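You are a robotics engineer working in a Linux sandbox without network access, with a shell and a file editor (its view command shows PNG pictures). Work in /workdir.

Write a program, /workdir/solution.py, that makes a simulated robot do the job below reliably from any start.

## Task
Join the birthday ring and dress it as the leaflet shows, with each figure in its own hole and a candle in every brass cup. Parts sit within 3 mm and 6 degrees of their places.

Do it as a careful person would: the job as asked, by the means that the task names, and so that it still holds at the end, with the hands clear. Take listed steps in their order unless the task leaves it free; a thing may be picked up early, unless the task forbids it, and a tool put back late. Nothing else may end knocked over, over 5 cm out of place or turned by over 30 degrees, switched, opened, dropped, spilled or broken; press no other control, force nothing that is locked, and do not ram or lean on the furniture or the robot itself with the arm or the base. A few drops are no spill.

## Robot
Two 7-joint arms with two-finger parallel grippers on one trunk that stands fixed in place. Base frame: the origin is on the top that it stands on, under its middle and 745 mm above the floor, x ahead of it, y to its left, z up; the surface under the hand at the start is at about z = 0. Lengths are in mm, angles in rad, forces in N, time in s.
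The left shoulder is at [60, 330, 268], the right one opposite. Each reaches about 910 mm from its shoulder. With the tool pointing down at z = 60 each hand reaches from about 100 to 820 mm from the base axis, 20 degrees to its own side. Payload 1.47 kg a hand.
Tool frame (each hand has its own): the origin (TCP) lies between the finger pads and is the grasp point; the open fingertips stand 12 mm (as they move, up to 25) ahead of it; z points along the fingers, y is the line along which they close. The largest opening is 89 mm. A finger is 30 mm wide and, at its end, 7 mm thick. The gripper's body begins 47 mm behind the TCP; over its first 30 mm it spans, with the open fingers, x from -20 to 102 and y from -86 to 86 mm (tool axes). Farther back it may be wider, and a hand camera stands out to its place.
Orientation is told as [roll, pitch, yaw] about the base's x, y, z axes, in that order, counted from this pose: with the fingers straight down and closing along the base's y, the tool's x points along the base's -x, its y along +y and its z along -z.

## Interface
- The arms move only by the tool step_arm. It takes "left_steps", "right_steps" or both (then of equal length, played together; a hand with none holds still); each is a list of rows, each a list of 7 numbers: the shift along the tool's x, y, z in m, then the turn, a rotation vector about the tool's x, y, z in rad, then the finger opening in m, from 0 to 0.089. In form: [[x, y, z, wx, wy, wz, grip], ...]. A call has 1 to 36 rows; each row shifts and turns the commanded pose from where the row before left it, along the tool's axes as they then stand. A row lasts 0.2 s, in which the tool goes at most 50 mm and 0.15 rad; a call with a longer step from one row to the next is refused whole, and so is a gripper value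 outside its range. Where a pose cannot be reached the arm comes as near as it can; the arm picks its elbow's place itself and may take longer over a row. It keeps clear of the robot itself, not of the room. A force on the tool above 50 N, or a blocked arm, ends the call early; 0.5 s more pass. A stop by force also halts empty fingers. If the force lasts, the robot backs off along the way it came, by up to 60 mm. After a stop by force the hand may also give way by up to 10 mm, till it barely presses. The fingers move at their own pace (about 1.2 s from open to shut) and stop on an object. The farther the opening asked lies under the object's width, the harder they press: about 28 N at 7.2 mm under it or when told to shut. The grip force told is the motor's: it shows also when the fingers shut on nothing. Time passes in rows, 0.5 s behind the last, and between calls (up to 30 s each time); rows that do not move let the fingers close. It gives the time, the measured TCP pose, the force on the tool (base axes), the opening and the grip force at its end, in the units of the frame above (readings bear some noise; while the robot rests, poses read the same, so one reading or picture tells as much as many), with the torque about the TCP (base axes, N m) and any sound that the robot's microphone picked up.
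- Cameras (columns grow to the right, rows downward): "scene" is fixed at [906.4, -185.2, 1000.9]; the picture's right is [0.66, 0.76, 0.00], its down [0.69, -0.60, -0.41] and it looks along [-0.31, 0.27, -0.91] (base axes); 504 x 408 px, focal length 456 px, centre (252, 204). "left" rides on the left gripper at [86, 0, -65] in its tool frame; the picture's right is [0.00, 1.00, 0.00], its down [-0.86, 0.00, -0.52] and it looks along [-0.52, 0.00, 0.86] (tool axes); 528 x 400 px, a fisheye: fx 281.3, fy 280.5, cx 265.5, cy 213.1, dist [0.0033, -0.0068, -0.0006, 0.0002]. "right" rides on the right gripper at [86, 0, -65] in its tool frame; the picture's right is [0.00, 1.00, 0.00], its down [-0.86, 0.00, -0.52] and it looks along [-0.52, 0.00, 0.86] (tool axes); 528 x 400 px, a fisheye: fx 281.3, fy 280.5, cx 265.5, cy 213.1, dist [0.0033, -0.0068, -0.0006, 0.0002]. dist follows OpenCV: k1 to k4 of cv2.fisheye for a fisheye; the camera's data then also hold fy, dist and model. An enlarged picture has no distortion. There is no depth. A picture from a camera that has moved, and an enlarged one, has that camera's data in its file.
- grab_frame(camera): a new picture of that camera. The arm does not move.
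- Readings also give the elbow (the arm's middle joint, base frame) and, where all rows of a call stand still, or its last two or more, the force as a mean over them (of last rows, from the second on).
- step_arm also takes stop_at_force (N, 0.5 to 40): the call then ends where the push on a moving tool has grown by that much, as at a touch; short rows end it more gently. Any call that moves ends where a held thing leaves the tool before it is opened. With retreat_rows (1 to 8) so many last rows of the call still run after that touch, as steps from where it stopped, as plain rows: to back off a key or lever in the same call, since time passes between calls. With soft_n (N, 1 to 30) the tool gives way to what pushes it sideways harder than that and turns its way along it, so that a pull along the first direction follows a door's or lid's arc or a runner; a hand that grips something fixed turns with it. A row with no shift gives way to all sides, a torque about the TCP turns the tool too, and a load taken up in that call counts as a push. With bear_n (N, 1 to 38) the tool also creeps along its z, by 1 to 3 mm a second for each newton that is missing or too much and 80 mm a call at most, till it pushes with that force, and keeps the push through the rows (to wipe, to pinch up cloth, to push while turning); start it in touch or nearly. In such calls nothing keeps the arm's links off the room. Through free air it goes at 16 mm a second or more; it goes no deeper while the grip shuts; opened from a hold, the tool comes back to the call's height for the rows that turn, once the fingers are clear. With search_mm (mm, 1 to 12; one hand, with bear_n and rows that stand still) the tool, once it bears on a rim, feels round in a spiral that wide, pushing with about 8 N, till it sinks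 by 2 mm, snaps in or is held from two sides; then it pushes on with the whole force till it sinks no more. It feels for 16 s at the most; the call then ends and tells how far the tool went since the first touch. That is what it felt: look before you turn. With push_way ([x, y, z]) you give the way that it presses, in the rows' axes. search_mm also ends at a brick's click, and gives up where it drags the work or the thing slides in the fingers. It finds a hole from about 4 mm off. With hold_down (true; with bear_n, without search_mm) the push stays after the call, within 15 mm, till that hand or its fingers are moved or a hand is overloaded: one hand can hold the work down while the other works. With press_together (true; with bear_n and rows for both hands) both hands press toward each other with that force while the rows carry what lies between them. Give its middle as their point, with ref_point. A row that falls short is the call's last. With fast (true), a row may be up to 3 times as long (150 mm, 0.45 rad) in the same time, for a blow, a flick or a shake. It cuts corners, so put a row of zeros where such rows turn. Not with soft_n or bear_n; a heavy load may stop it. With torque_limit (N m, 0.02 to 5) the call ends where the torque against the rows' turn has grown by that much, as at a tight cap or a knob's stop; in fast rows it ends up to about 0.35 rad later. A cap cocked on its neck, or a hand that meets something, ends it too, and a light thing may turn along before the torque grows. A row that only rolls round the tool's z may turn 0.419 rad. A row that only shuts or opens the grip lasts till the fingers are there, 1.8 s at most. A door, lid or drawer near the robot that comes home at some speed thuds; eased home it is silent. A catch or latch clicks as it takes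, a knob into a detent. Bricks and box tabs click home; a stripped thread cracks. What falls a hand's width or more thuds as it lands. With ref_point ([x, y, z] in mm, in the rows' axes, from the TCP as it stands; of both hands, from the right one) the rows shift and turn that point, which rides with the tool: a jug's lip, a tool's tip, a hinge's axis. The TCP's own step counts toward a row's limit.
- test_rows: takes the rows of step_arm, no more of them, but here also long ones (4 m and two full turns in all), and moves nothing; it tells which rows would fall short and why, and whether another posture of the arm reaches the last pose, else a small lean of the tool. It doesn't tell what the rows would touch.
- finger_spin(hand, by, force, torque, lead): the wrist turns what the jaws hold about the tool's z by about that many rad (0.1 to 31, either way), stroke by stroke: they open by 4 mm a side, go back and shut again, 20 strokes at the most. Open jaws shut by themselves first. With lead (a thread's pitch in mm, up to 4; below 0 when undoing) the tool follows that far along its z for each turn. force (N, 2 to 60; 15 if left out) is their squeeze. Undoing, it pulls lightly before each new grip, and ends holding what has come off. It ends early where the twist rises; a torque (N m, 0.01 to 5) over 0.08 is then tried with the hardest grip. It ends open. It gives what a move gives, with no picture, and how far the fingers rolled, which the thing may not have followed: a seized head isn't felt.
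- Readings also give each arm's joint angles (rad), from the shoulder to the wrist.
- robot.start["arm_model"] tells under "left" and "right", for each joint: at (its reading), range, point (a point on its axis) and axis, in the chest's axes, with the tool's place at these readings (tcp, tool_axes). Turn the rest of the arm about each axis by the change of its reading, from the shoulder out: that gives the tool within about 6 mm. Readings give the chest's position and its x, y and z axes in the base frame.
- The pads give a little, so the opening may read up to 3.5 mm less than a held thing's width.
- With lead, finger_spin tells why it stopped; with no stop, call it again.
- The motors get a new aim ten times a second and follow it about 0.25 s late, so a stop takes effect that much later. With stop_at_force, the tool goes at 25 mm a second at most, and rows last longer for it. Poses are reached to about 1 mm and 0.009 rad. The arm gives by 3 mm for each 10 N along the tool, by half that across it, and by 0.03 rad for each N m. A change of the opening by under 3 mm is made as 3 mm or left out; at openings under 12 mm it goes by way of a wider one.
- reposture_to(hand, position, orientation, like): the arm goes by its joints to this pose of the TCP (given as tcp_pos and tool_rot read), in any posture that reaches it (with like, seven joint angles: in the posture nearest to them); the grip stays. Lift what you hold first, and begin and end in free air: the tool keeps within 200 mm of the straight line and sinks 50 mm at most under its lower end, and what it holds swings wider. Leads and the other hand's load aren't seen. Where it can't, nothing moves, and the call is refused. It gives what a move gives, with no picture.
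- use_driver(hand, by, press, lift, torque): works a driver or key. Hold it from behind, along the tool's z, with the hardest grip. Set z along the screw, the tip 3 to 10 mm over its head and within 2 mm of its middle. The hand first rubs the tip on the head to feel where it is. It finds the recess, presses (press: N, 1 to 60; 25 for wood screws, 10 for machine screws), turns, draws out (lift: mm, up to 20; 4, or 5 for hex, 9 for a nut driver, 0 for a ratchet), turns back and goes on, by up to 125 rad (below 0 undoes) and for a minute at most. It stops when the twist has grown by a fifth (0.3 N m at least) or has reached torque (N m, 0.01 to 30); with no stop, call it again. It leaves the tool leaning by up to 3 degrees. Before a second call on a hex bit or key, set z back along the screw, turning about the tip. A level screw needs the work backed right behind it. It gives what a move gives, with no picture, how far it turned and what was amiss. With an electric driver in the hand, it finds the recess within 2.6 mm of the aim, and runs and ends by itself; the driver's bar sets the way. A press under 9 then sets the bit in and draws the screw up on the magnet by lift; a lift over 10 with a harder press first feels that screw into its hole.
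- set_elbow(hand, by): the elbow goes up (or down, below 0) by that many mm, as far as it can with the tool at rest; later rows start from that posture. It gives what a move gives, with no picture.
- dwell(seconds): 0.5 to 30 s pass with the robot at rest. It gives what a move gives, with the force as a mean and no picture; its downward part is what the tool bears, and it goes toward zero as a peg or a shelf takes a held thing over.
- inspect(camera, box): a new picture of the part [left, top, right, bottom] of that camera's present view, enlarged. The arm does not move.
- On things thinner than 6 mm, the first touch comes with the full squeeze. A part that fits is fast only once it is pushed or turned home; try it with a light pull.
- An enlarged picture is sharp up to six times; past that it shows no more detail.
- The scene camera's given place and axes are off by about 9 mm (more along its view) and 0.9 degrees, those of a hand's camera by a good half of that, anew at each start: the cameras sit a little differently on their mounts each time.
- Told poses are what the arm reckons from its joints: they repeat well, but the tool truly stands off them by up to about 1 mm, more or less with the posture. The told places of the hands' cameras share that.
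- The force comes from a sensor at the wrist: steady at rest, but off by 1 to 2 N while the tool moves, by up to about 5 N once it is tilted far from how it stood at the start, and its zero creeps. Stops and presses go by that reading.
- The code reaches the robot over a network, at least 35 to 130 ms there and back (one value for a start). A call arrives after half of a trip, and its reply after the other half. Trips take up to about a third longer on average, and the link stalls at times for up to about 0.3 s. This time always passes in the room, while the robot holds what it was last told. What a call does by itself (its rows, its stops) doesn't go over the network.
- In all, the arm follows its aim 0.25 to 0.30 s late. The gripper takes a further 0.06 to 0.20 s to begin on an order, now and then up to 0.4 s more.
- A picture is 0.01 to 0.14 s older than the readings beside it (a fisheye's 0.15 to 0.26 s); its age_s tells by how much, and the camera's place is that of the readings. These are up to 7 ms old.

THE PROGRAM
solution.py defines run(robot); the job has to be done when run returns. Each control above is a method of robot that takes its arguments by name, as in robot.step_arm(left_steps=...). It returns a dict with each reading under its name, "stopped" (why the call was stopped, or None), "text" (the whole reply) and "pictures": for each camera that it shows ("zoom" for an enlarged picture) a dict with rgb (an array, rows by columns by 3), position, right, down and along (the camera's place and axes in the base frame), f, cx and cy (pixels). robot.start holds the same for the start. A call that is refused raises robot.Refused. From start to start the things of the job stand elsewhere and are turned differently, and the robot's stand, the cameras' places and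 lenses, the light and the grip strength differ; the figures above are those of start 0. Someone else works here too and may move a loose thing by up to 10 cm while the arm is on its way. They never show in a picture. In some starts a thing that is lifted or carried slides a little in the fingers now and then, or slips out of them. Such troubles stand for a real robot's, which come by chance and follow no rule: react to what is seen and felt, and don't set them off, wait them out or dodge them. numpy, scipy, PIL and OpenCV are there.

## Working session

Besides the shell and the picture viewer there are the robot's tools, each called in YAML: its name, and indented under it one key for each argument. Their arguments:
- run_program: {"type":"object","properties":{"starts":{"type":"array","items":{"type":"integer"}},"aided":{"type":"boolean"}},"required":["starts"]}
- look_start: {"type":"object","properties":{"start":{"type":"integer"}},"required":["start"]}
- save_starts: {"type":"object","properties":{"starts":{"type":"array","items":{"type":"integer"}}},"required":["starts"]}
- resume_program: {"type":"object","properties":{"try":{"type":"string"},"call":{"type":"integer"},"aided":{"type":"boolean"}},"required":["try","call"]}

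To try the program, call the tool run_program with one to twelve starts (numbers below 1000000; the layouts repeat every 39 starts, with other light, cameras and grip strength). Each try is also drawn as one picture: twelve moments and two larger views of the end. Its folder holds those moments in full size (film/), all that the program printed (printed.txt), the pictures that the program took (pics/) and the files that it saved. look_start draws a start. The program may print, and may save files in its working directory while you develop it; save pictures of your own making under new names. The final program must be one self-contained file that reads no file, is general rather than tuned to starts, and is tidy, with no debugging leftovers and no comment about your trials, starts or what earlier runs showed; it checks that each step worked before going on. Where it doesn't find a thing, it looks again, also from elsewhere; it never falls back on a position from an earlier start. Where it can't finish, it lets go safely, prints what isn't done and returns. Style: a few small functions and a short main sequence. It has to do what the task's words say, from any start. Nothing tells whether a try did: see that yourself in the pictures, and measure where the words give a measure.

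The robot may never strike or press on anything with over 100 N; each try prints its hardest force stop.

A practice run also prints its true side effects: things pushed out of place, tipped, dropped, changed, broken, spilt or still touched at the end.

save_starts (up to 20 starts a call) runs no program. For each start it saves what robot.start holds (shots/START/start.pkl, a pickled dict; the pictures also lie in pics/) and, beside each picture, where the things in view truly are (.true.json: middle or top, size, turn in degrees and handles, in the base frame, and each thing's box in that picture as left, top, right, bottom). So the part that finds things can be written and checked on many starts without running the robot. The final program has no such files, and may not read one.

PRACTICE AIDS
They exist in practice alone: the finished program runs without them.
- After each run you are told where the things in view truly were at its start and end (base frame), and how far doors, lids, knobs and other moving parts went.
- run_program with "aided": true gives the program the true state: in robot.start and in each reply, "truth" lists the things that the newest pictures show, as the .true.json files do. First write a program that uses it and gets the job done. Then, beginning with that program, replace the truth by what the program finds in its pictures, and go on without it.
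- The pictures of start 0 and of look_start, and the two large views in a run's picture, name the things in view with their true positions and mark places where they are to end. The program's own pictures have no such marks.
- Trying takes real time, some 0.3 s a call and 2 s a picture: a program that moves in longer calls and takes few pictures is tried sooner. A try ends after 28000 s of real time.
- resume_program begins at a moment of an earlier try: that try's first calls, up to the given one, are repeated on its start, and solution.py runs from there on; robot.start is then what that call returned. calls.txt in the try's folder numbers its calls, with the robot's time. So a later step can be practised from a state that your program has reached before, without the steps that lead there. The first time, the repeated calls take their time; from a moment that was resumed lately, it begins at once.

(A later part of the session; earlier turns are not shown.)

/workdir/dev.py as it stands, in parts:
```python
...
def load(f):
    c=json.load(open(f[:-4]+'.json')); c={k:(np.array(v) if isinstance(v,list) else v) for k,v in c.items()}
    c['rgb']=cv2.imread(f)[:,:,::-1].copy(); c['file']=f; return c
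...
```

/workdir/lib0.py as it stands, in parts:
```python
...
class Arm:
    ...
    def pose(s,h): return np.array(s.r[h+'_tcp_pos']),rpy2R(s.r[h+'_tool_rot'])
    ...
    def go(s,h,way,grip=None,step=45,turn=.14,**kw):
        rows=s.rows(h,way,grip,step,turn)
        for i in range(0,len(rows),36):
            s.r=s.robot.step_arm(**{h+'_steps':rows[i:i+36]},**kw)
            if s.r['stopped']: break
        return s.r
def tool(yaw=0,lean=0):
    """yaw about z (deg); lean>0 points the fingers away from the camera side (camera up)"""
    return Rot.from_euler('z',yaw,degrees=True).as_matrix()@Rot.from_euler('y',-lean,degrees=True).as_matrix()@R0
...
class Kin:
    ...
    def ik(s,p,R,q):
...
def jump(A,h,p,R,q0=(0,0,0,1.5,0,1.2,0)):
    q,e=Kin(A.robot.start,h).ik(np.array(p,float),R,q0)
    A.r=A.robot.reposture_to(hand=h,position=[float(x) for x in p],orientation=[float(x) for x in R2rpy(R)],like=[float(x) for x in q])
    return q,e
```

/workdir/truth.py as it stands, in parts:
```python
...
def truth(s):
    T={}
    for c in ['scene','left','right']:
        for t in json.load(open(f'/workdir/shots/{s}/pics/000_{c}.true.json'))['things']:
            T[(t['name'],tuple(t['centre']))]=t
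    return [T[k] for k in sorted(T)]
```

View /workdir/tmp/b.png

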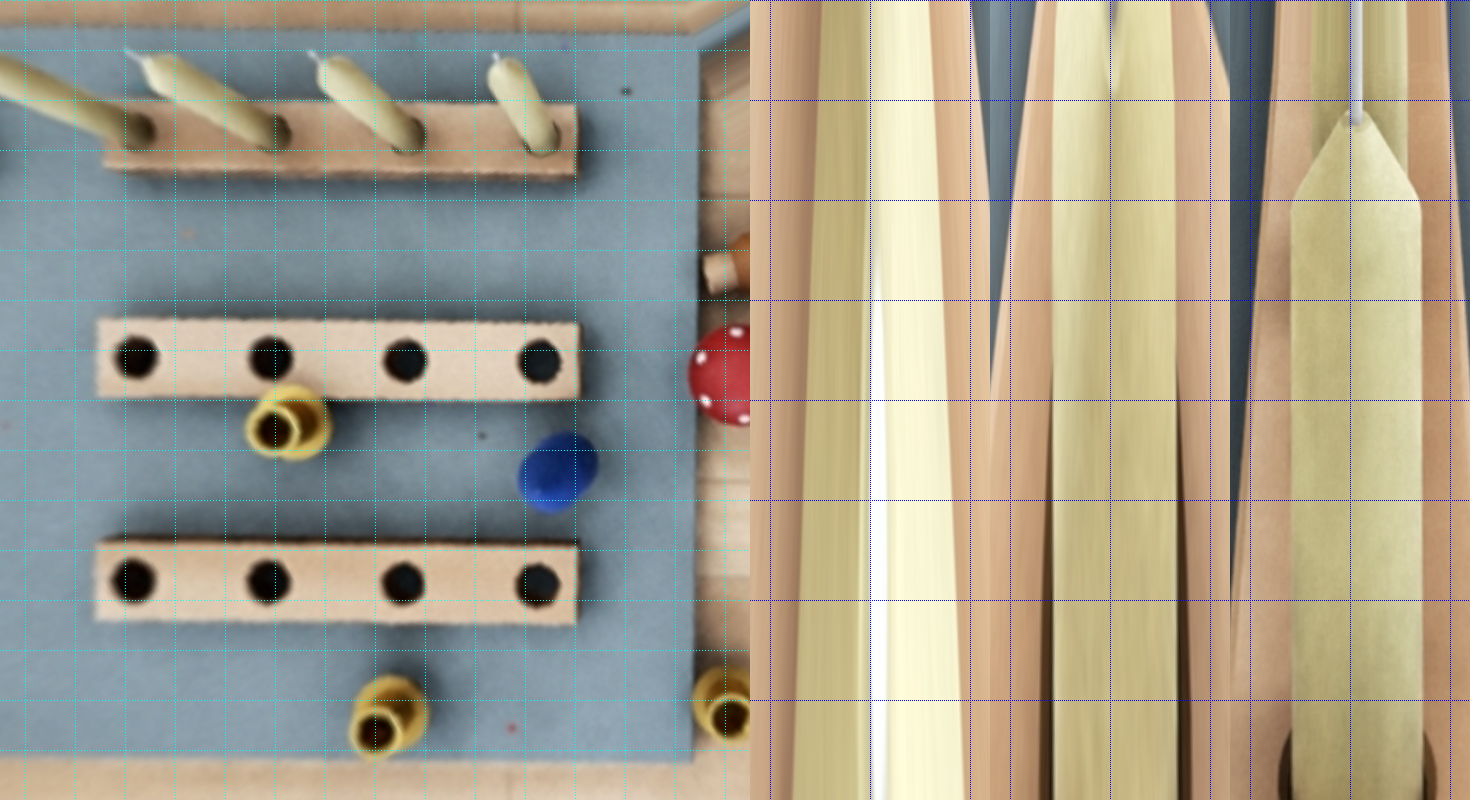

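```bash
cd /workdir && ls && cat lib0.py && cat vis0.py
```

```text
body.py
dev.py
e1.py
e2.py
e3.py
e4.py
e5.py
e6.py
e7.py
lib0.py
pics
runs
shots
solution.py
start0
tmp
tools_sheet.py
truth.py
vis0.py
import numpy as np, cv2
from scipy.spatial.transform import Rotation as Rot
R0=np.diag([-1.,1.,-1.])
def rpy2R(rpy): return Rot.from_euler('xyz',rpy).as_matrix()@R0
def R2rpy(R): return Rot.from_matrix(R@R0.T).as_euler('xyz')
class Arm:
    def __init__(s,robot):
        s.robot=robot; s.r=robot.start; s.grip={'left':.089,'right':.089}
    def pose(s,h): return np.array(s.r[h+'_tcp_pos']),rpy2R(s.r[h+'_tool_rot'])
    def rows(s,h,way,grip=None,step=45,turn=.14):
        p,R=s.pose(h); rows=[]
        g=s.grip[h] if grip is None else grip
        for (q,Q) in way:
            q=np.array(q,float); Q=R if Q is None else Q
            w=Rot.from_matrix(R.T@Q).as_rotvec()
            n=int(max(1,np.ceil(np.linalg.norm(q-p)/step),np.ceil(np.linalg.norm(w)/turn)))
            d=(q-p)/n
            for i in range(n):
                rows.append([*(R.T@d/1000),*(w/n),g]); R=R@Rot.from_rotvec(w/n).as_matrix()
            p=q
        s.grip[h]=g
        return [[float(x) for x in r] for r in rows]
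    def go(s,h,way,grip=None,step=45,turn=.14,**kw):
        rows=s.rows(h,way,grip,step,turn)
        for i in range(0,len(rows),36):
            s.r=s.robot.step_arm(**{h+'_steps':rows[i:i+36]},**kw)
            if s.r['stopped']: break
        return s.r
def tool(yaw=0,lean=0):
    """yaw about z (deg); lean>0 points the fingers away from the camera side (camera up)"""
    return Rot.from_euler('z',yaw,degrees=True).as_matrix()@Rot.from_euler('y',-lean,degrees=True).as_matrix()@R0
CAM=np.array([86.,0,-65]); 
def fish(c,P):
    P=np.atleast_2d(P)-c['position']; x,y,z=P@c['right'],P@c['down'],P@c['along']
    if 'dist' not in c: return np.c_[c['f']*x/z+c['cx'],c.get('fy',c['f'])*y/z+c['cy']]
    r=np.hypot(x,y)+1e-9; t=np.arctan2(r,z); k=c['dist']; t=t*(1+k[0]*t**2+k[1]*t**4+k[2]*t**6+k[3]*t**8)
    return np.c_[c['f']*t*x/r+c['cx'],c['fy']*t*y/r+c['cy']]
def camof(A,h):
    p,R=A.pose(h); c=dict(A.robot.start['pictures'][h])
    c.update(position=p+R@CAM,right=R@[0,1,0],down=R@[-.856,0,-.517],along=R@[-.517,0,.856]); return c
def zoomat(A,h,P,rad):
    c=camof(A,h); u,v=fish(c,np.array(P,float))[0]; half=c['f']*rad/np.linalg.norm(P-c['position'])
    box=[int(max(0,u-half*1.32)),int(max(0,v-half)),int(min(528,u+half*1.32)),int(min(400,v+half))]
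    return A.robot.inspect(camera=h,box=box)
def viewpose(P,yaw,lean,dist,off=31):
    R=tool(yaw,lean); a=np.radians(off); d=R@[-np.sin(a),0,np.cos(a)]
    return np.array(P)-dist*d-R@CAM,R
class Kin:
    def __init__(s,start,h):
        m=start['arm_model'][h]; s.at=np.array(m['at']); s.lo,s.hi=np.array(m['range']).T
        c=np.array(start['chest position']); s.pt=np.array(m['point'])+c; s.ax=np.array(m['axis']); s.ax/=np.linalg.norm(s.ax,axis=1)[:,None]
        s.tcp=np.array(m['tcp'])+c; s.R=np.array(m['tool_axes']).T
    def fk(s,q):
        Rs=Rot.from_rotvec(s.ax*(q-s.at)[:,None]).as_matrix(); R=np.eye(3); t=np.zeros(3); P=[];A=[]
        for i in range(7):
            P.append(R@s.pt[i]+t);A.append(R@s.ax[i]); t=t+R@(s.pt[i]-Rs[i]@s.pt[i]); R=R@Rs[i]
        return R@s.tcp+t,R@s.R,np.array(P),np.array(A)
    def ik(s,p,R,q):
        q=np.array(q,float)
        for it in range(60):
            x,X,P,A=s.fk(q); e=np.r_[(p-x)/300,Rot.from_matrix(R@X.T).as_rotvec()]
            J=np.r_[np.cross(A,x-P).T/300,A.T]; Ji=J.T@np.linalg.inv(J@J.T+1e-3*np.eye(6))
            g=np.zeros(7); g[2]=-q[2]*.3*(it<45)
            d=Ji@e+g-Ji@(J@g); q=q+d/max(1,np.abs(d).max()/.4); q[:6]=np.clip(q[:6],s.lo[:6]+.05,s.hi[:6]-.05)
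        q[6]=(q[6]+np.pi)%(2*np.pi)-np.pi
        return q,np.linalg.norm(e)
def jump(A,h,p,R,q0=(0,0,0,1.5,0,1.2,0)):
    q,e=Kin(A.robot.start,h).ik(np.array(p,float),R,q0)
    A.r=A.robot.reposture_to(hand=h,position=[float(x) for x in p],orientation=[float(x) for x in R2rpy(R)],like=[float(x) for x in q])
    return q,e
import numpy as np, cv2
from scipy.spatial.transform import Rotation as Rot
def frame(R=np.eye(3),p=(0,0,0)):
    T=np.eye(4);T[:3,:3]=R;T[:3,3]=p;return T
def twist(x): return frame(cv2.Rodrigues(np.asarray(x[3:6],float))[0],x[:3])
def app(T,P): return P@T[:3,:3].T+T[:3,3]
class View:
    def __init__(s,c,mount):
        s.c=c;s.mount=mount;U,_,V=np.linalg.svd(np.c_[c['right'],c['down'],c['along']]);s.told=frame(U@V,c['position']);s.rgb=c['rgb'].astype(np.float32)
        L=np.log(s.rgb+10); s.feat=np.dstack([L[...,0]-L[...,1],L[...,1]-L[...,2],.35*L.mean(2)])
    def pose(s): return s.told@twist(s.mount)
    def project(s,P,T=None):
        T=s.pose() if T is None else T;c=s.c
        x,y,z=((P-T[:3,3])@T[:3,:3]).T
        if 'dist' in c:
            r=np.hypot(x,y)+1e-9;t=np.arctan2(r,z);k=t*np.polyval([*c['dist'][::-1],1],t*t)/r
        else: k=1/np.maximum(z,1)
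        return np.c_[c['f']*k*x+c['cx']-.5,c.get('fy',c['f'])*k*y+c['cy']-.5]
def samp(im,uv): return cv2.remap(im,uv.astype(np.float32),None,cv2.INTER_LINEAR,borderMode=cv2.BORDER_REPLICATE)
def circle(r,h,n=32):
    a=np.arange(n)*2*np.pi/n; return np.c_[r*1.003*np.cos(a),r*1.003*np.sin(a),np.full(n,h)]
def lathe(prof): return [(m,np.vstack([circle(r,h) for h,r in pts])) for m,pts in prof]
def prism(poly,ch=1.2):
    poly=np.array(poly,float); return np.vstack([np.c_[poly,np.full(len(poly),z)] for z in (ch,20-ch)])
def quarter(col):
    pol=lambda r,a:(r*np.cos(np.radians(a)),r*np.sin(np.radians(a)))
    end=lambda sg,r,t:np.array(pol(r,45*sg))+t*np.array(pol(1,45*sg+90))
    A=np.linspace(-33,45,14); P=[]
    for a,b in zip(A,A[1:]):
        v=np.array([pol(r,t) for r in(58,100) for t in(a,(a+b)/2,b)]); w=np.array([pol(r,t) for r in(59.2,98.8) for t in(a,min(b,44))])
        P.append(np.vstack([prism(v),prism(w,0)]))
    P.append(prism([end(1,73,0),end(1,85,0),end(1,88.4,12),end(1,69.6,12)]))
    P.append(prism([end(-1,58,0),end(-1,72.8,0),end(-1,69.1,12.3),pol(58,-33)]))
    P.append(prism([end(-1,100,0),end(-1,85.2,0),end(-1,88.9,12.3),pol(100,-41),pol(100,-37),pol(100,-33)]))
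    P.append(prism([pol(58,-33),end(-1,69.1,12.3),end(-1,88.9,12.3),pol(100,-33)]))
    return [(col,p-[79,0,0]) for p in P]
HOLES=np.array([[79*np.cos(np.pi/8)-79,s*79*np.sin(np.pi/8),0] for s in(-1,1)])
def outline(v,shape,T,n=400):
    mask=np.zeros(v.rgb.shape[:2],np.uint8);A=[];B=[];M=[];a=[];b=[]
    for i,(m,P) in enumerate(shape):
        uv=v.project(app(T,P)).astype(np.float32);h=cv2.convexHull(uv,returnPoints=False)[:,0];g=np.roll(h,-1)
        cv2.fillConvexPoly(mask,np.round(uv[h]*16).astype(np.int32),1+i,shift=4)
        A.append(P[h]);B.append(P[g]);a.append(uv[h]);b.append(uv[g]);M+=[i]*len(h)
    A,B,a,b=map(np.vstack,(A,B,a,b));L=np.linalg.norm(b-a,axis=1)+1e-9;cum=np.cumsum(L);t=np.linspace(0,cum[-1],n,endpoint=False);k=np.searchsorted(cum,t)
    f=((cum[k]-t)/L[k])[:,None];P=A[k]*f+B[k]*(1-f);d=(b-a)[k]/L[k,None];N=np.c_[d[:,1],-d[:,0]]
    uv=v.project(app(T,P));o=np.round(uv+2*N).astype(int);ok=(o>=3).all(1)&(o<np.array(mask.shape[::-1])-3).all(1);ok[ok]=mask[o[ok,1],o[ok,0]]==0
    return P[ok],N[ok],np.array(M)[k][ok],mask
def hole_edges(v,T):
    P=np.vstack([circle(8.25,18.8,24)+h for h in HOLES]);uv=v.project(app(T,P)).reshape(2,24,2);d=(np.roll(uv,-1,1)-np.roll(uv,1,1)).reshape(-1,2);d/=np.linalg.norm(d,axis=1)[:,None]
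    return P,np.c_[-d[:,1],d[:,0]]
def search(v,uv,N,reach,hole=False):
    t=np.arange(-np.ceil(reach)-1,np.ceil(reach)+1.1,.5);F=samp(v.feat,uv[:,None]+t[None,:,None]*N[:,None])
    if hole: F=np.exp(F[...,2]/.35)/100; g=np.maximum(F[:,4:]-F[:,:-4],0)
    else: g=np.linalg.norm(F[:,4:]-F[:,:-4],axis=2)
    t=t[2:-2];k=np.clip(np.argmax(g*np.exp(-.5*(t/reach)**2),1),1,len(t)-2);i=np.arange(len(k))
    l,c,r=g[i,k-1],g[i,k],g[i,k+1];off=np.clip(.5*(l-r)/np.minimum(l-2*c+r,-1e-6),-1,1)*.5
    return t[k]+off,np.clip(c/.15,0,1)**2
def fit(shape,T0,views,sigma,reaches,holes=False):
    sigma=np.array(sigma,float);x=np.zeros(len(sigma));m0=views[0].mount.copy()
    for reach in reaches:
        T=T0@twist(x);obs=[]
        for v in views:
            px=v.c['f']/np.linalg.norm(v.pose()[:3,3]-T[:3,3]);P,N,_,_=outline(v,shape,T)
            for P,N,hole in [(P,N,False)]+([(*hole_edges(v,T),True)] if holes else []):
                if len(P)<3: continue
                uv=v.project(app(T,P));d,w=search(v,uv,N,max(reach*px,1.5),hole);obs.append((v,P,N/px,uv+d[:,None]*N,w))
        def res(x):
            return np.concatenate([((v.project(app(T0@twist(x),P),v.told@twist(m0+x[6:]) if len(x)>6 else None)-u)*N).sum(1) for v,P,N,u,w in obs])
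        w=np.concatenate([o[4] for o in obs]);r=res(x);J=np.array([(res(x+e*1e-4)-r)/1e-4 for e in np.eye(len(x))]).T;dx=np.zeros(len(x))
        for _ in range(3):
            W=w/(1+((r+J@dx)/(reach/3))**2);dx=-np.linalg.solve((J.T*W)@J+np.diag(1/sigma**2),(J.T*W)@r+x/sigma**2)
        x+=dx;r=r+J@dx
        if len(x)>6: views[0].mount[:]=m0+x[6:]
    return T0@twist(x),np.mean(w*np.exp(-.5*(r/.4)**2)),obs
def draw(v,shape,T):
    im=v.c['rgb'].copy()
    for u in v.project(app(T,outline(v,shape,T,900)[0])): cv2.circle(im,(int(u[0]*16),int(u[1]*16)),8,(255,0,255),-1,shift=4)
    return im
```

```bash
cd /workdir && cat e4.py && cat truth.py && cat dev.py && cat body.py && ls runs && ls shots/0 shots/0/pics
```

```text
from dev import load,json,glob
from vis0 import *
import pickle
from truth import truth
PEG=[(0,7),(1,8),(12,8)]
PROF={'gnome':[('wood',PEG),('blue',[(12,12.6),(26,12.6),(39,7.5)]),('wood',[(39,7),(42.5,9.7),(49,9.7)]),('blue',[(49,11.2),(72,1)])],
'fir':[('wood',PEG),('fir',[(12,16.5),(22,16.5),(36,10)]),('fir',[(36,13.7),(39,13.7),(52,7)]),('fir',[(52,9.7),(55,9.7),(70,1)])],
'acorn':[('wood',PEG),('tan',[(12,9.5),(19,13),(37,13.5)]),('brown',[(37,15),(44,15),(49.5,11),(51.5,2)]),('brown',[(51,2.2),(59,1.8)])],
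'toadstool':[('wood',PEG),('white',[(12,10.8),(15,10.8),(38,8.8)]),('red',[(38,17),(41,18.6),(45,18.6),(53,14),(57,7),(58,1)])],
'cup':[('brass',PEG),('brass',[(12,12.5),(14.5,14.5)]),('brass',[(14.5,9.7),(28.5,9.7)])],
'candle':[('wax',[(0,5.8),(68,5.8),(74,2)])]}
def axisframe(c,a,H):
    a=np.array(a,float);R=Rot.align_vectors([a],[[0,0,1]])[0].as_matrix();return frame(R,np.array(c)-a*H/2)
if __name__=='__main__':
  out=[]
  for s in (0,19,20,17):
    n=json.load(open(f'runs/009_start{s}/notes.json')); fs=sorted(glob.glob(f'runs/009_start{s}/pics/*zoom.png')); m=np.zeros(6)
    V=[View(load(f),m) for f in fs];G=[v for v,t in zip(V,n) if t[0]=='green'];g=n[0][1]
    T,sc,obs=fit(quarter('green'),frame(Rot.from_euler('z',np.pi).as_matrix(),(g[0]-8.5,g[1],9)),G,[9,9,1e-3,1e-5,1e-5,.1,5,5,5,.01,.01,.01],[12,12,8,6,4,3,2,1,1,.7,.7],True)
    print(s,len(G),np.round(T[:3,3],2),np.round(np.degrees(np.arctan2(T[1,0],T[0,0])),2),round(sc,2),np.round(m[:3],2),np.round(np.degrees(m[3:]),2),g)
    for key in sorted({(t[0],tuple(t[1]),t[2]) for t in n if t[0]!='green'}):
        W=[v for v,t in zip(V,n) if t[0]!='green' and tuple(t[1])==key[1]];kind=[k for k in PROF if k in key[0]][0];sh=lathe(PROF[kind]);H=PROF[kind][-1][1][-1][0]+6*(kind=='candle');ti=np.radians(key[2])
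        best=max((fit(sh,axisframe(key[1],[np.sin(ti)*np.cos(a),np.sin(ti)*np.sin(a),np.cos(ti)],H),W,[3,3,3,.3,.3,1e-4],[5,5,3,3,2,1,1]) for a in np.arange(0,6.28,.52 if ti>.3 else 7)),key=lambda r:r[1])
        T=best[0];print('  ',kind,key[1:],np.round(app(T,np.array([0,0,H/2])),1),np.round(np.degrees(np.arccos(T[2,2])),1),round(best[1],2));out.append((s,kind,T,W,key[2],best[1]))
  pickle.dump(out,open('tmp/fits.pkl','wb'))
import json
def truth(s):
    T={}
    for c in ['scene','left','right']:
        for t in json.load(open(f'/workdir/shots/{s}/pics/000_{c}.true.json'))['things']:
            T[(t['name'],tuple(t['centre']))]=t
    return [T[k] for k in sorted(T)]
import json,glob,cv2,numpy as np
from scipy.spatial.transform import Rotation as Rot
from scipy.optimize import least_squares
def load(f):
    c=json.load(open(f[:-4]+'.json')); c={k:(np.array(v) if isinstance(v,list) else v) for k,v in c.items()}
    c['rgb']=cv2.imread(f)[:,:,::-1].copy(); c['file']=f; return c
def axes(c):
    U,_,V=np.linalg.svd(np.c_[c['right'],c['down'],c['along']]); return U@V
def rays(c,uv):
    x=(uv[:,0]-c['cx']+.5)/c['f'];y=(uv[:,1]-c['cy']+.5)/c.get('fy',c['f'])
    if 'dist' not in c: d=np.c_[x,y,np.ones(len(x))]; return d/np.linalg.norm(d,axis=1)[:,None]
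    td=np.hypot(x,y)+1e-12;t=td.copy();k=c['dist']
    for _ in range(6): t=td/(1+k[0]*t**2+k[1]*t**4+k[2]*t**6+k[3]*t**8)
    return np.c_[np.sin(t)*x/td,np.sin(t)*y/td,np.cos(t)]
def campose(c,m):
    A=axes(c); return c['position']+A@m[:3],A@Rot.from_rotvec(m[3:6]).as_matrix()
def proj(c,m,P):
    o,A=campose(c,m); x,y,z=((P-o)@A).T
    if 'dist' not in c: return np.c_[c['f']*x/z+c['cx']-.5,c.get('fy',c['f'])*y/z+c['cy']-.5]
    r=np.hypot(x,y)+1e-9; t=np.arctan2(r,z); k=c['dist']; t=t*(1+k[0]*t**2+k[1]*t**4+k[2]*t**6+k[3]*t**8)
    return np.c_[c['f']*t*x/r+c['cx']-.5,c['fy']*t*y/r+c['cy']-.5]
def ortho(c,m,centre,half,z,res,yaw=0):
    n=int(2*half/res); g=(np.arange(n)-(n-1)/2)*res; X,Y=np.meshgrid(g,g,indexing='ij')
    cs,sn=np.cos(yaw),np.sin(yaw)
    P=np.c_[(centre[0]+cs*X-sn*Y).ravel(),(centre[1]+sn*X+cs*Y).ravel(),np.full(n*n,z)]
    uv=proj(c,m,P).reshape(n,n,2).astype(np.float32)
    return cv2.remap(c['rgb'],uv[...,0],uv[...,1],cv2.INTER_CUBIC)
import json
def run(robot):
    A=Arm(robot); log=open('log.txt','w'); T=robot.start['truth']; notes=[]
    g=min([t for t in T if t['name']=='birthday candle'],key=lambda t:t['centre'][1])['centre']
    bx,by=round(g[0]/10)*10+105,round((g[1]-144)/10)*10
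    for h,sg in (('right',-1),('left',1)):
        p,R=A.pose(h); A.go(h,[(p*[1,1,0]+[0,0,380],None),([450,sg*450,380],None)])
    K=Kin(robot.start,'left')
    def J(p,R):
        q,e=K.ik(np.array(p),R,(0,0,0,1.5,0,1.2,0))
        if e>1e-3 or abs(q[6])>3: return False
        try: jump(A,'left',p,R)
        except robot.Refused as ex: print(ex,file=log); return False
        return True
    J([bx-30,by+150,300],tool(180))
    G=np.array([bx-100,by,29.])
    for yaw,lean,dist,off in [(180,0,230,10),(90,0,210,25),(20,0,210,10),(-100,0,210,25),(180,0,200,35)]:
        if J(*viewpose(G,yaw,lean,dist,off)): zoomat(A,'left',G,60); notes.append(('green',list(G)))
    for x,y,yaw in [(bx-30,by+200,90),(bx-30,by+330,180),(bx+30,by+280,-60)]:
        if J([x,y,230],tool(yaw)): robot.grab_frame(camera='left')
    for t in T:
        if ('figure' in t['name'] or 'cup' in t['name'] or t['centre']==g) and t['centre'][1]>by-50:
            P=np.array(t['centre']); n=0
            for yaw,lean,dist,off in [(30,0,210,0),(-60,0,220,5),(90,0,220,42),(30,20,250,20),(-60,20,250,20)]:
                if n<3 and J(*viewpose(P,yaw,lean,dist,off)): zoomat(A,'left',P,32); notes.append((t['name'],t['centre'],t['tilt'])); n+=1
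    json.dump(notes,open('notes.json','w')); log.close()
002_start1
004_start9
005_start14
005_start5
005_start7
005_start9
006_start9
007_start9
008_start9
009_start0
009_start17
009_start19
009_start20
shots/0:
pics
start.pkl

shots/0/pics:
000_left.json
000_left.png
000_left.true.json
000_right.json
000_right.png
000_right.true.json
000_scene.json
000_scene.png
000_scene.true.json
```

View /workdir/start0/pics/000_scene.png

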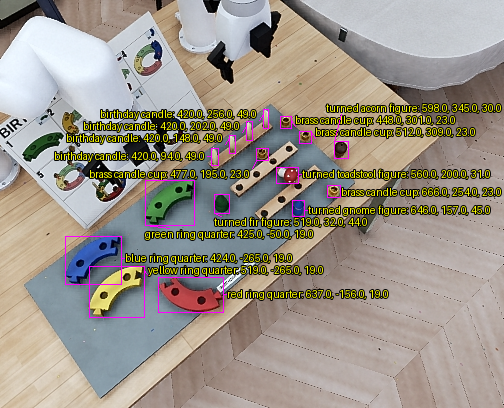

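```bash
cd /workdir && python3 -c "
from truth import truth
for s in (0,1):
    for t in truth(s): print(s,{k:v for k,v in t.items() if k not in('box',)})
" | cut -c1-260; python3 -c "
import pickle
s=pickle.load(open('/workdir/shots/0/start.pkl','rb'))
print(s.keys()); print(s['arm_model']['left']); print(s['text'][:1500])"; ls runs/009_start0 runs/009_start0/pics | head -40
```

```text
0 {'name': 'birthday candle', 'centre': [420.0, 94.0, 49.0], 'size': [12.0, 12.0, 79.0], 'yaw': 90.0, 'tilt': 0, 'foot_top_z': [9.0, 88.0]}
0 {'name': 'birthday candle', 'centre': [420.0, 148.0, 49.0], 'size': [12.0, 12.0, 79.0], 'yaw': 90.0, 'tilt': 0, 'foot_top_z': [9.0, 88.0]}
0 {'name': 'birthday candle', 'centre': [420.0, 202.0, 49.0], 'size': [12.0, 12.0, 79.0], 'yaw': 90.0, 'tilt': 0, 'foot_top_z': [9.0, 88.0]}
0 {'name': 'birthday candle', 'centre': [420.0, 256.0, 49.0], 'size': [12.0, 12.0, 79.0], 'yaw': 90.0, 'tilt': 0, 'foot_top_z': [9.0, 88.0]}
0 {'name': 'blue ring quarter', 'centre': [424.0, -265.0, 19.0], 'size': [142.0, 59.0, 20.0], 'yaw': 90.0, 'tilt': 0, 'foot_top_z': [9.0, 29.0]}
0 {'name': 'brass candle cup', 'centre': [448.0, 301.0, 23.0], 'size': [29.0, 29.0, 28.0], 'yaw': 177.0, 'tilt': 0, 'foot_top_z': [9.0, 38.0]}
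0 {'name': 'brass candle cup', 'centre': [477.0, 195.0, 23.0], 'size': [29.0, 29.0, 28.0], 'yaw': 135.0, 'tilt': 0, 'foot_top_z': [9.0, 38.0]}
0 {'name': 'brass candle cup', 'centre': [512.0, 309.0, 23.0], 'size': [29.0, 29.0, 28.0], 'yaw': -33.0, 'tilt': 0, 'foot_top_z': [9.0, 38.0]}
0 {'name': 'brass candle cup', 'centre': [666.0, 254.0, 23.0], 'size': [29.0, 29.0, 28.0], 'yaw': 33.0, 'tilt': 0, 'foot_top_z': [9.0, 38.0]}
0 {'name': 'green ring quarter', 'centre': [425.0, -50.0, 19.0], 'size': [142.0, 59.0, 20.0], 'yaw': 90.0, 'tilt': 0, 'foot_top_z': [9.0, 29.0]}
0 {'name': 'red ring quarter', 'centre': [637.0, -156.0, 19.0], 'size': [142.0, 59.0, 20.0], 'yaw': -149.0, 'tilt': 0, 'foot_top_z': [9.0, 29.0]}
0 {'name': 'turned acorn figure', 'centre': [598.0, 345.0, 30.0], 'size': [30.0, 30.0, 59.0], 'yaw': -127.0, 'tilt': 0, 'foot_top_z': [0.0, 59.0]}
0 {'name': 'turned fir figure', 'centre': [519.0, 32.0, 44.0], 'size': [33.0, 33.0, 70.0], 'yaw': 47.0, 'tilt': 0, 'foot_top_z': [9.0, 79.0]}
0 {'name': 'turned gnome figure', 'centre': [646.0, 157.0, 45.0], 'size': [25.0, 25.0, 72.0], 'yaw': -55.0, 'tilt': 0, 'foot_top_z': [9.0, 81.0]}
0 {'name': 'turned toadstool figure', 'centre': [560.0, 200.0, 31.0], 'size': [37.0, 37.0, 58.0], 'yaw': -143.0, 'tilt': 58, 'foot_top_z': [-4.0, 65.0]}
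0 {'name': 'yellow ring quarter', 'centre': [519.0, -265.0, 19.0], 'size': [142.0, 59.0, 20.0], 'yaw': 90.0, 'tilt': 0, 'foot_top_z': [9.0, 29.0]}
1 {'name': 'birthday candle', 'centre': [370.0, 144.0, 49.0], 'size': [12.0, 12.0, 79.0], 'yaw': 90.0, 'tilt': 0, 'foot_top_z': [9.0, 88.0]}
1 {'name': 'birthday candle', 'centre': [370.0, 198.0, 49.0], 'size': [12.0, 12.0, 79.0], 'yaw': 90.0, 'tilt': 0, 'foot_top_z': [9.0, 88.0]}
1 {'name': 'birthday candle', 'centre': [370.0, 252.0, 49.0], 'size': [12.0, 12.0, 79.0], 'yaw': 90.0, 'tilt': 0, 'foot_top_z': [9.0, 88.0]}
1 {'name': 'birthday candle', 'centre': [370.0, 306.0, 49.0], 'size': [12.0, 12.0, 79.0], 'yaw': 90.0, 'tilt': 0, 'foot_top_z': [9.0, 88.0]}
1 {'name': 'birthday ring leaflet', 'centre': [181.0, -41.0, 133.0], 'size': [420.0, 193.0, 265.0], 'yaw': 97.0, 'tilt': 0, 'foot_top_z': [0.0, 265.0]}
1 {'name': 'blue ring quarter', 'centre': [374.0, -215.0, 19.0], 'size': [142.0, 59.0, 20.0], 'yaw': 90.0, 'tilt': 0, 'foot_top_z': [9.0, 29.0]}
1 {'name': 'brass candle cup', 'centre': [409.0, 395.0, 13.0], 'size': [29.0, 29.0, 28.0], 'yaw': 38.0, 'tilt': 63, 'foot_top_z': [-11.0, 37.0]}
1 {'name': 'brass candle cup', 'centre': [508.0, 249.0, 23.0], 'size': [29.0, 29.0, 28.0], 'yaw': 101.0, 'tilt': 0, 'foot_top_z': [9.0, 38.0]}
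1 {'name': 'brass candle cup', 'centre': [511.0, 382.0, 14.0], 'size': [29.0, 29.0, 28.0], 'yaw': 93.0, 'tilt': 0, 'foot_top_z': [0.0, 29.0]}
1 {'name': 'brass candle cup', 'centre': [626.0, -170.0, 23.0], 'size': [29.0, 29.0, 28.0], 'yaw': 0.0, 'tilt': 0, 'foot_top_z': [9.0, 38.0]}
1 {'name': 'red ring quarter', 'centre': [600.0, -296.0, 19.0], 'size': [142.0, 59.0, 20.0], 'yaw': 125.0, 'tilt': 0, 'foot_top_z': [9.0, 29.0]}
1 {'name': 'turned acorn figure', 'centre': [427.0, 314.0, 39.0], 'size': [30.0, 30.0, 59.0], 'yaw': 157.0, 'tilt': 0, 'foot_top_z': [9.0, 68.0]}
1 {'name': 'turned fir figure', 'centre': [627.0, 70.0, 44.0], 'size': [33.0, 33.0, 70.0], 'yaw': -101.0, 'tilt': 0, 'foot_top_z': [9.0, 79.0]}
1 {'name': 'turned gnome figure', 'centre': [487.0, 330.0, 45.0], 'size': [25.0, 25.0, 72.0], 'yaw': 100.0, 'tilt': 0, 'foot_top_z': [9.0, 81.0]}
1 {'name': 'turned toadstool figure', 'centre': [460.0, 252.0, 40.0], 'size': [37.0, 37.0, 58.0], 'yaw': 90.0, 'tilt': 0, 'foot_top_z': [11.0, 69.0]}
1 {'name': 'yellow ring quarter', 'centre': [469.0, -215.0, 19.0], 'size': [142.0, 59.0, 20.0], 'yaw': 90.0, 'tilt': 0, 'foot_top_z': [9.0, 29.0]}
dict_keys(['stopped', 'text', 'time', 'left_tcp_pos', 'left_tool_rot', 'left_force', 'left_ft_torque', 'left_finger_gap', 'left_gripper_force', 'left_joint angles', 'left_elbow', 'right_tcp_pos', 'right_tool_rot', 'right_force', 'right_ft_torque', 'right_finger_gap', 'right_gripper_force', 'right_joint angles', 'right_elbow', 'chest position', 'chest axes', 'pictures', 'arm_model'])
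{'at': [1.457, -0.61802, -0.87633, 2.18602, -0.46967, 1.40185, -2.37382], 'range': [[-3.05433, 3.05433], [-2.02458, 2.05949], [-3.05433, 3.05433], [-0.05236, 3.15905], [-3.05433, 3.05433], [-1.65806, 3.10669], [-3.05433, 3.05433]], 'point': [[60.0, 330.0, 0.0], [60.0, 330.0, 0.0], [40.7, 498.7, 238.8], [83.9, 476.0, 258.3], [359.7, 258.8, 269.0], [359.7, 258.8, 269.0], [414.5, 206.1, 172.1]], 'axis': [[0.0, 0.0, -1.0], [0.9935, 0.1135, 0.0], [0.0657, -0.5756, -0.8151], [0.5647, 0.6949, -0.4452], [-0.7098, 0.6842, 0.1677], [0.6942, 0.7198, 0.001], [-0.001, -0.0004, 1.0]], 'slides': [False, False, False, False, False, False, False], 'tcp': [414.6, 206.2, 22.3], 'tool_axes': [[-1.0, -0.0006, -0.001], [-0.0006, 1.0, 0.0004], [0.001, 0.0004, -1.0]]}
time: 0.0
left_tcp_pos: [414.6, 206.1, 290.1]
left_tool_rot: [0.0, -0.002, 0.0]
left_force: [0.0, 0.0, 0.0]
left_ft_torque: [0.0, 0.0, 0.0]
left_finger_gap: 88.7
left_gripper_force: 0.0
left_joint angles: [1.457, -0.618, -0.876, 2.187, -0.469, 1.401, -2.374]
left_elbow: [83.9, 476.1, 526.0]
right_tcp_pos: [454.3, -88.3, 279.9]
right_tool_rot: [0.001, 0.0, 0.001]
right_force: [0.0, 0.0, 0.0]
right_ft_torque: [0.0, 0.0, 0.0]
right_finger_gap: 88.7
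right_gripper_force: 0.1
right_joint angles: [0.454, -0.052, 0.094, 1.95, 0.005, 1.243, -2.597]
right_elbow: [91.2, -309.1, 563.1]
chest position: [-0.0, -0.0, 268.1]
chest axes: [[1.0, 0.0, 0.0], [0.0, 1.0, 0.0], [0.0, 0.0, 1.0]]
runs/009_start0:
calls.txt
film
film.png
log.txt
notes.json
pics
printed.txt
solution.py

runs/009_start0/pics:
000_left.json
000_left.png
000_right.json
000_right.png
000_scene.json
000_scene.png
007_zoom.json
007_zoom.png
009_zoom.json
009_zoom.png
012_zoom.json
012_zoom.png
015_zoom.json
015_zoom.png
017_zoom.json
017_zoom.png
020_left.json
020_left.png
022_left.json
022_left.png
025_left.json
025_left.png
028_zoom.json
028_zoom.png
031_zoom.json
031_zoom.png
034_zoom.json
034_zoom.png
036_zoom.json
```

```bash
cd /workdir && python3 -c "
from truth import truth
for s in (9,):
    for t in truth(s): print(s,t['name'],t['centre'],t['yaw'],t['tilt'])
"
cat > body.py <<'EOF'
def run(robot):
    A=Arm(robot); log=open('log.txt','w',buffering=1); T=robot.start['truth']
    def L(tag,h):
        r=A.r; print(tag,r['time'],r[h+'_tcp_pos'],r[h+'_tool_rot'],'F',r[h+'_force'],'M',r[h+'_ft_torque'],'gap',r[h+'_finger_gap'],r[h+'_gripper_force'],r['stopped'],'|',[l for l in r['text'].split('\n') if not l.startswith(('left_','right_','time','chest','truth'))][:4],file=log)
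    def find(n): return [t for t in T if n in t['name']]
    def org(t):
        a=np.radians(t['yaw']+90); return np.array(t['centre'][:2])+8.6*np.array([np.cos(a),np.sin(a)]),t['yaw']+90
    for h,sg in (('right',-1),('left',1)):
        p,R=A.pose(h); A.go(h,[(p*[1,1,0]+[0,0,330],None),([450,sg*450,330],None)])
    g,_=org(find('green')[0]); C=g+[79,0]
    def best(h,p,yaw):
        K=Kin(robot.start,h); return min([yaw,yaw+180],key=lambda y:abs(K.ik(np.array(p),tool(y),(0,0,0,1.5,0,1.2,0))[0][6]))
    def down(h,p,z):
        for dz in (6,3,1.5,0,-1.5):
            A.go(h,[([*p,z+dz],None)],stop_at_force=6,step=10); L(f'  down{dz}',h)
            if A.r['stopped']: break
    h='right'
    for n,ang in (('yellow',270),('red',0),('blue',90)):
        o,y=org(find(n)[0]); gy=best(h,[*o,150],y+90)
        jump(A,h,[*o,150],tool(gy)); A.go(h,[([*o,60],tool(gy))],grip=.062); A.go(h,[([*o,34],tool(gy))],stop_at_force=10); L('at '+n,h)
        A.go(h,[A.pose(h)],grip=0); L('shut',h); A.go(h,[([*o,150],None)]); L('up',h)
        d=C+79*np.array([np.cos(np.radians(ang)),np.sin(np.radians(ang))]); Rr=tool(gy+ang-y)
        jump(A,h,[*d,150],Rr); A.go(h,[([*d,62],Rr)]); robot.grab_frame(camera=h); L('over',h)
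        A.go(h,[([*d,42],Rr)],stop_at_force=6,step=10); L('in',h)
        if not A.r['stopped']: down(h,d,34)
        A.r=robot.step_arm(**{h+'_steps':[[0,0,0,0,0,0,0]]*8},bear_n=12,soft_n=2); L('bear',h)
        A.go(h,[A.pose(h)],grip=.062); L('open',h); A.go(h,[([*d,150],None)]); robot.grab_frame(camera=h)
    jump(A,h,[450,-450,330],tool(0))
    h='left'
    hole=lambda a:C+79*np.array([np.cos(np.radians(a)),np.sin(np.radians(a))])
    def peg(t,ang,tip,gap,foot):
        o=np.array(t['centre'][:2]); z0=t['foot_top_z'][0]; gy=best(h,[*o,200],0)
        jump(A,h,[*o,200],tool(gy)); A.go(h,[([*o,z0+tip+60],tool(gy))],grip=gap); A.go(h,[([*o,z0+tip+24.5],tool(gy))],stop_at_force=10); L('at '+t['name'],h)
        A.go(h,[A.pose(h)],grip=0); L('shut',h); A.go(h,[([*o,200],None)]); L('up',h); robot.grab_frame(camera=h)
        d=hole(ang); gy=best(h,[*d,200],ang+90); jump(A,h,[*d,200],tool(gy)); A.go(h,[([*d,foot+tip+24.5+22],tool(gy))]); robot.grab_frame(camera=h); L('over',h)
        A.go(h,[([*d,foot+tip+24.5-6],None)],stop_at_force=5,step=5); L('in',h)
        A.r=robot.step_arm(**{h+'_steps':[[0,0,0,0,0,0,0]]*8},bear_n=12,soft_n=2); L('bear',h)
        A.r=robot.step_arm(**{h+'_steps':[[0,0,0,0,0,0,0]]*8},bear_n=25,soft_n=2); L('bear',h)
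        A.go(h,[A.pose(h)],grip=gap); L('open',h); A.go(h,[([*d,200],None)]); robot.grab_frame(camera=h)
    peg(find('cup')[0],157.5,16,.04,17); peg(find('cup')[1],67.5,16,.04,17)
    peg(find('gnome')[0],112.5,15,.045,17); peg(find('toadstool')[0],202.5,30,.055,17)
    peg(find('candle')[0] if 'cup' not in find('candle')[0]['name'] else find('birthday candle')[0],157.5,45,.03,31)
EOF
cat lib0.py body.py > solution.py
```

```text
9 birthday candle [470.0, 144.0, 49.0] 90.0 0
9 birthday candle [470.0, 198.0, 49.0] 90.0 0
9 birthday candle [470.0, 252.0, 49.0] 90.0 0
9 birthday candle [470.0, 306.0, 49.0] 90.0 0
9 birthday ring leaflet [297.0, 9.0, 133.0] 91.0 0
9 blue ring quarter [451.0, -163.0, 19.0] 84.0 0
9 brass candle cup [514.0, 394.0, 14.0] -162.0 0
9 brass candle cup [650.0, 345.0, 23.0] -162.0 0
9 brass candle cup [690.0, 234.0, 23.0] -57.0 0
9 brass candle cup [697.0, 100.0, 23.0] -40.0 0
9 red ring quarter [718.0, -162.0, 19.0] 85.0 0
9 turned acorn figure [688.0, 398.0, 30.0] 144.0 0
9 turned fir figure [598.0, 142.0, 44.0] -158.0 0
9 turned gnome figure [602.0, 394.0, 36.0] 38.0 0
9 turned toadstool figure [617.0, 287.0, 38.0] -7.0 0
9 yellow ring quarter [577.0, -235.0, 19.0] 102.0 0
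```

run_program:
  starts: [9]
  aided: true

```text
start 9: the program crashed; ended at 5 s after 2 calls; force stops 0; side effects: none; picture: runs/010_start9/film.png
truly, at the start (base frame, mm): yellow ring quarter middle [577.0, -235.0, 19.0], turned 102.0 degrees; red ring quarter middle [718.0, -162.0, 19.0], turned 85.0 degrees; blue ring quarter middle [451.0, -163.0, 19.0], turned 84.0 degrees; brass candle cup middle [697.0, 100.0, 23.0], turned -40.0 degrees; brass candle cup middle [690.0, 234.0, 23.0], turned -57.0 degrees; brass candle cup middle [514.0, 394.0, 14.0], turned -162.0 degrees; brass candle cup middle [650.0, 345.0, 23.0], turned -162.0 degrees; birthday candle middle [470.0, 144.0, 49.0], turned 90.0 degrees; birthday candle middle [470.0, 198.0, 49.0], turned 90.0 degrees; birthday candle middle [470.0, 252.0, 49.0], turned 90.0 degrees; birthday candle middle [470.0, 306.0, 49.0], turned 90.0 degrees; turned toadstool figure middle [617.0, 287.0, 38.0], turned -7.0 degrees; turned fir figure middle [598.0, 142.0, 44.0], turned -158.0 degrees; turned acorn figure middle [688.0, 398.0, 30.0], turned 144.0 degrees; turned gnome figure middle [602.0, 394.0, 36.0], turned 38.0 degrees; birthday ring leaflet middle [297.0, 9.0, 133.0], turned 91.0 degrees
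truly, at the end (base frame, mm): yellow ring quarter middle [577.0, -235.0, 19.0], turned 102.0 degrees; red ring quarter middle [718.0, -162.0, 19.0], turned 85.0 degrees; blue ring quarter middle [451.0, -163.0, 19.0], turned 84.0 degrees; brass candle cup middle [697.0, 100.0, 23.0], turned -40.0 degrees; brass candle cup middle [690.0, 234.0, 23.0], turned -57.0 degrees; brass candle cup middle [514.0, 394.0, 14.0], turned -162.0 degrees; brass candle cup middle [650.0, 345.0, 23.0], turned -162.0 degrees; birthday candle middle [470.0, 144.0, 49.0], turned 90.0 degrees; birthday candle middle [470.0, 198.0, 49.0], turned 90.0 degrees; birthday candle middle [470.0, 252.0, 49.0], turned 90.0 degrees; birthday candle middle [470.0, 306.0, 49.0], turned 90.0 degrees; turned toadstool figure middle [617.0, 287.0, 38.0], turned -7.0 degrees; turned fir figure middle [598.0, 142.0, 44.0], turned -158.0 degrees; turned acorn figure middle [688.0, 398.0, 30.0], turned 144.0 degrees; turned gnome figure middle [602.0, 394.0, 36.0], turned 38.0 degrees
Traceback (most recent call last):
  File "solution.py", line 80, in run
    g,_=org(find('green')[0]); C=g+[79,0]
            ~~~~~~~~~~~~~^^^
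IndexError: list index out of range
```

```bash
cd /workdir && sed -i "s/g,_=org(find('green')\[0\]); C=g+\[79,0\]/g,_=org({'centre':[475,0],'yaw':90}); C=g+[79,0]/" body.py && cat lib0.py body.py > solution.py
```

```text
(no output)
```

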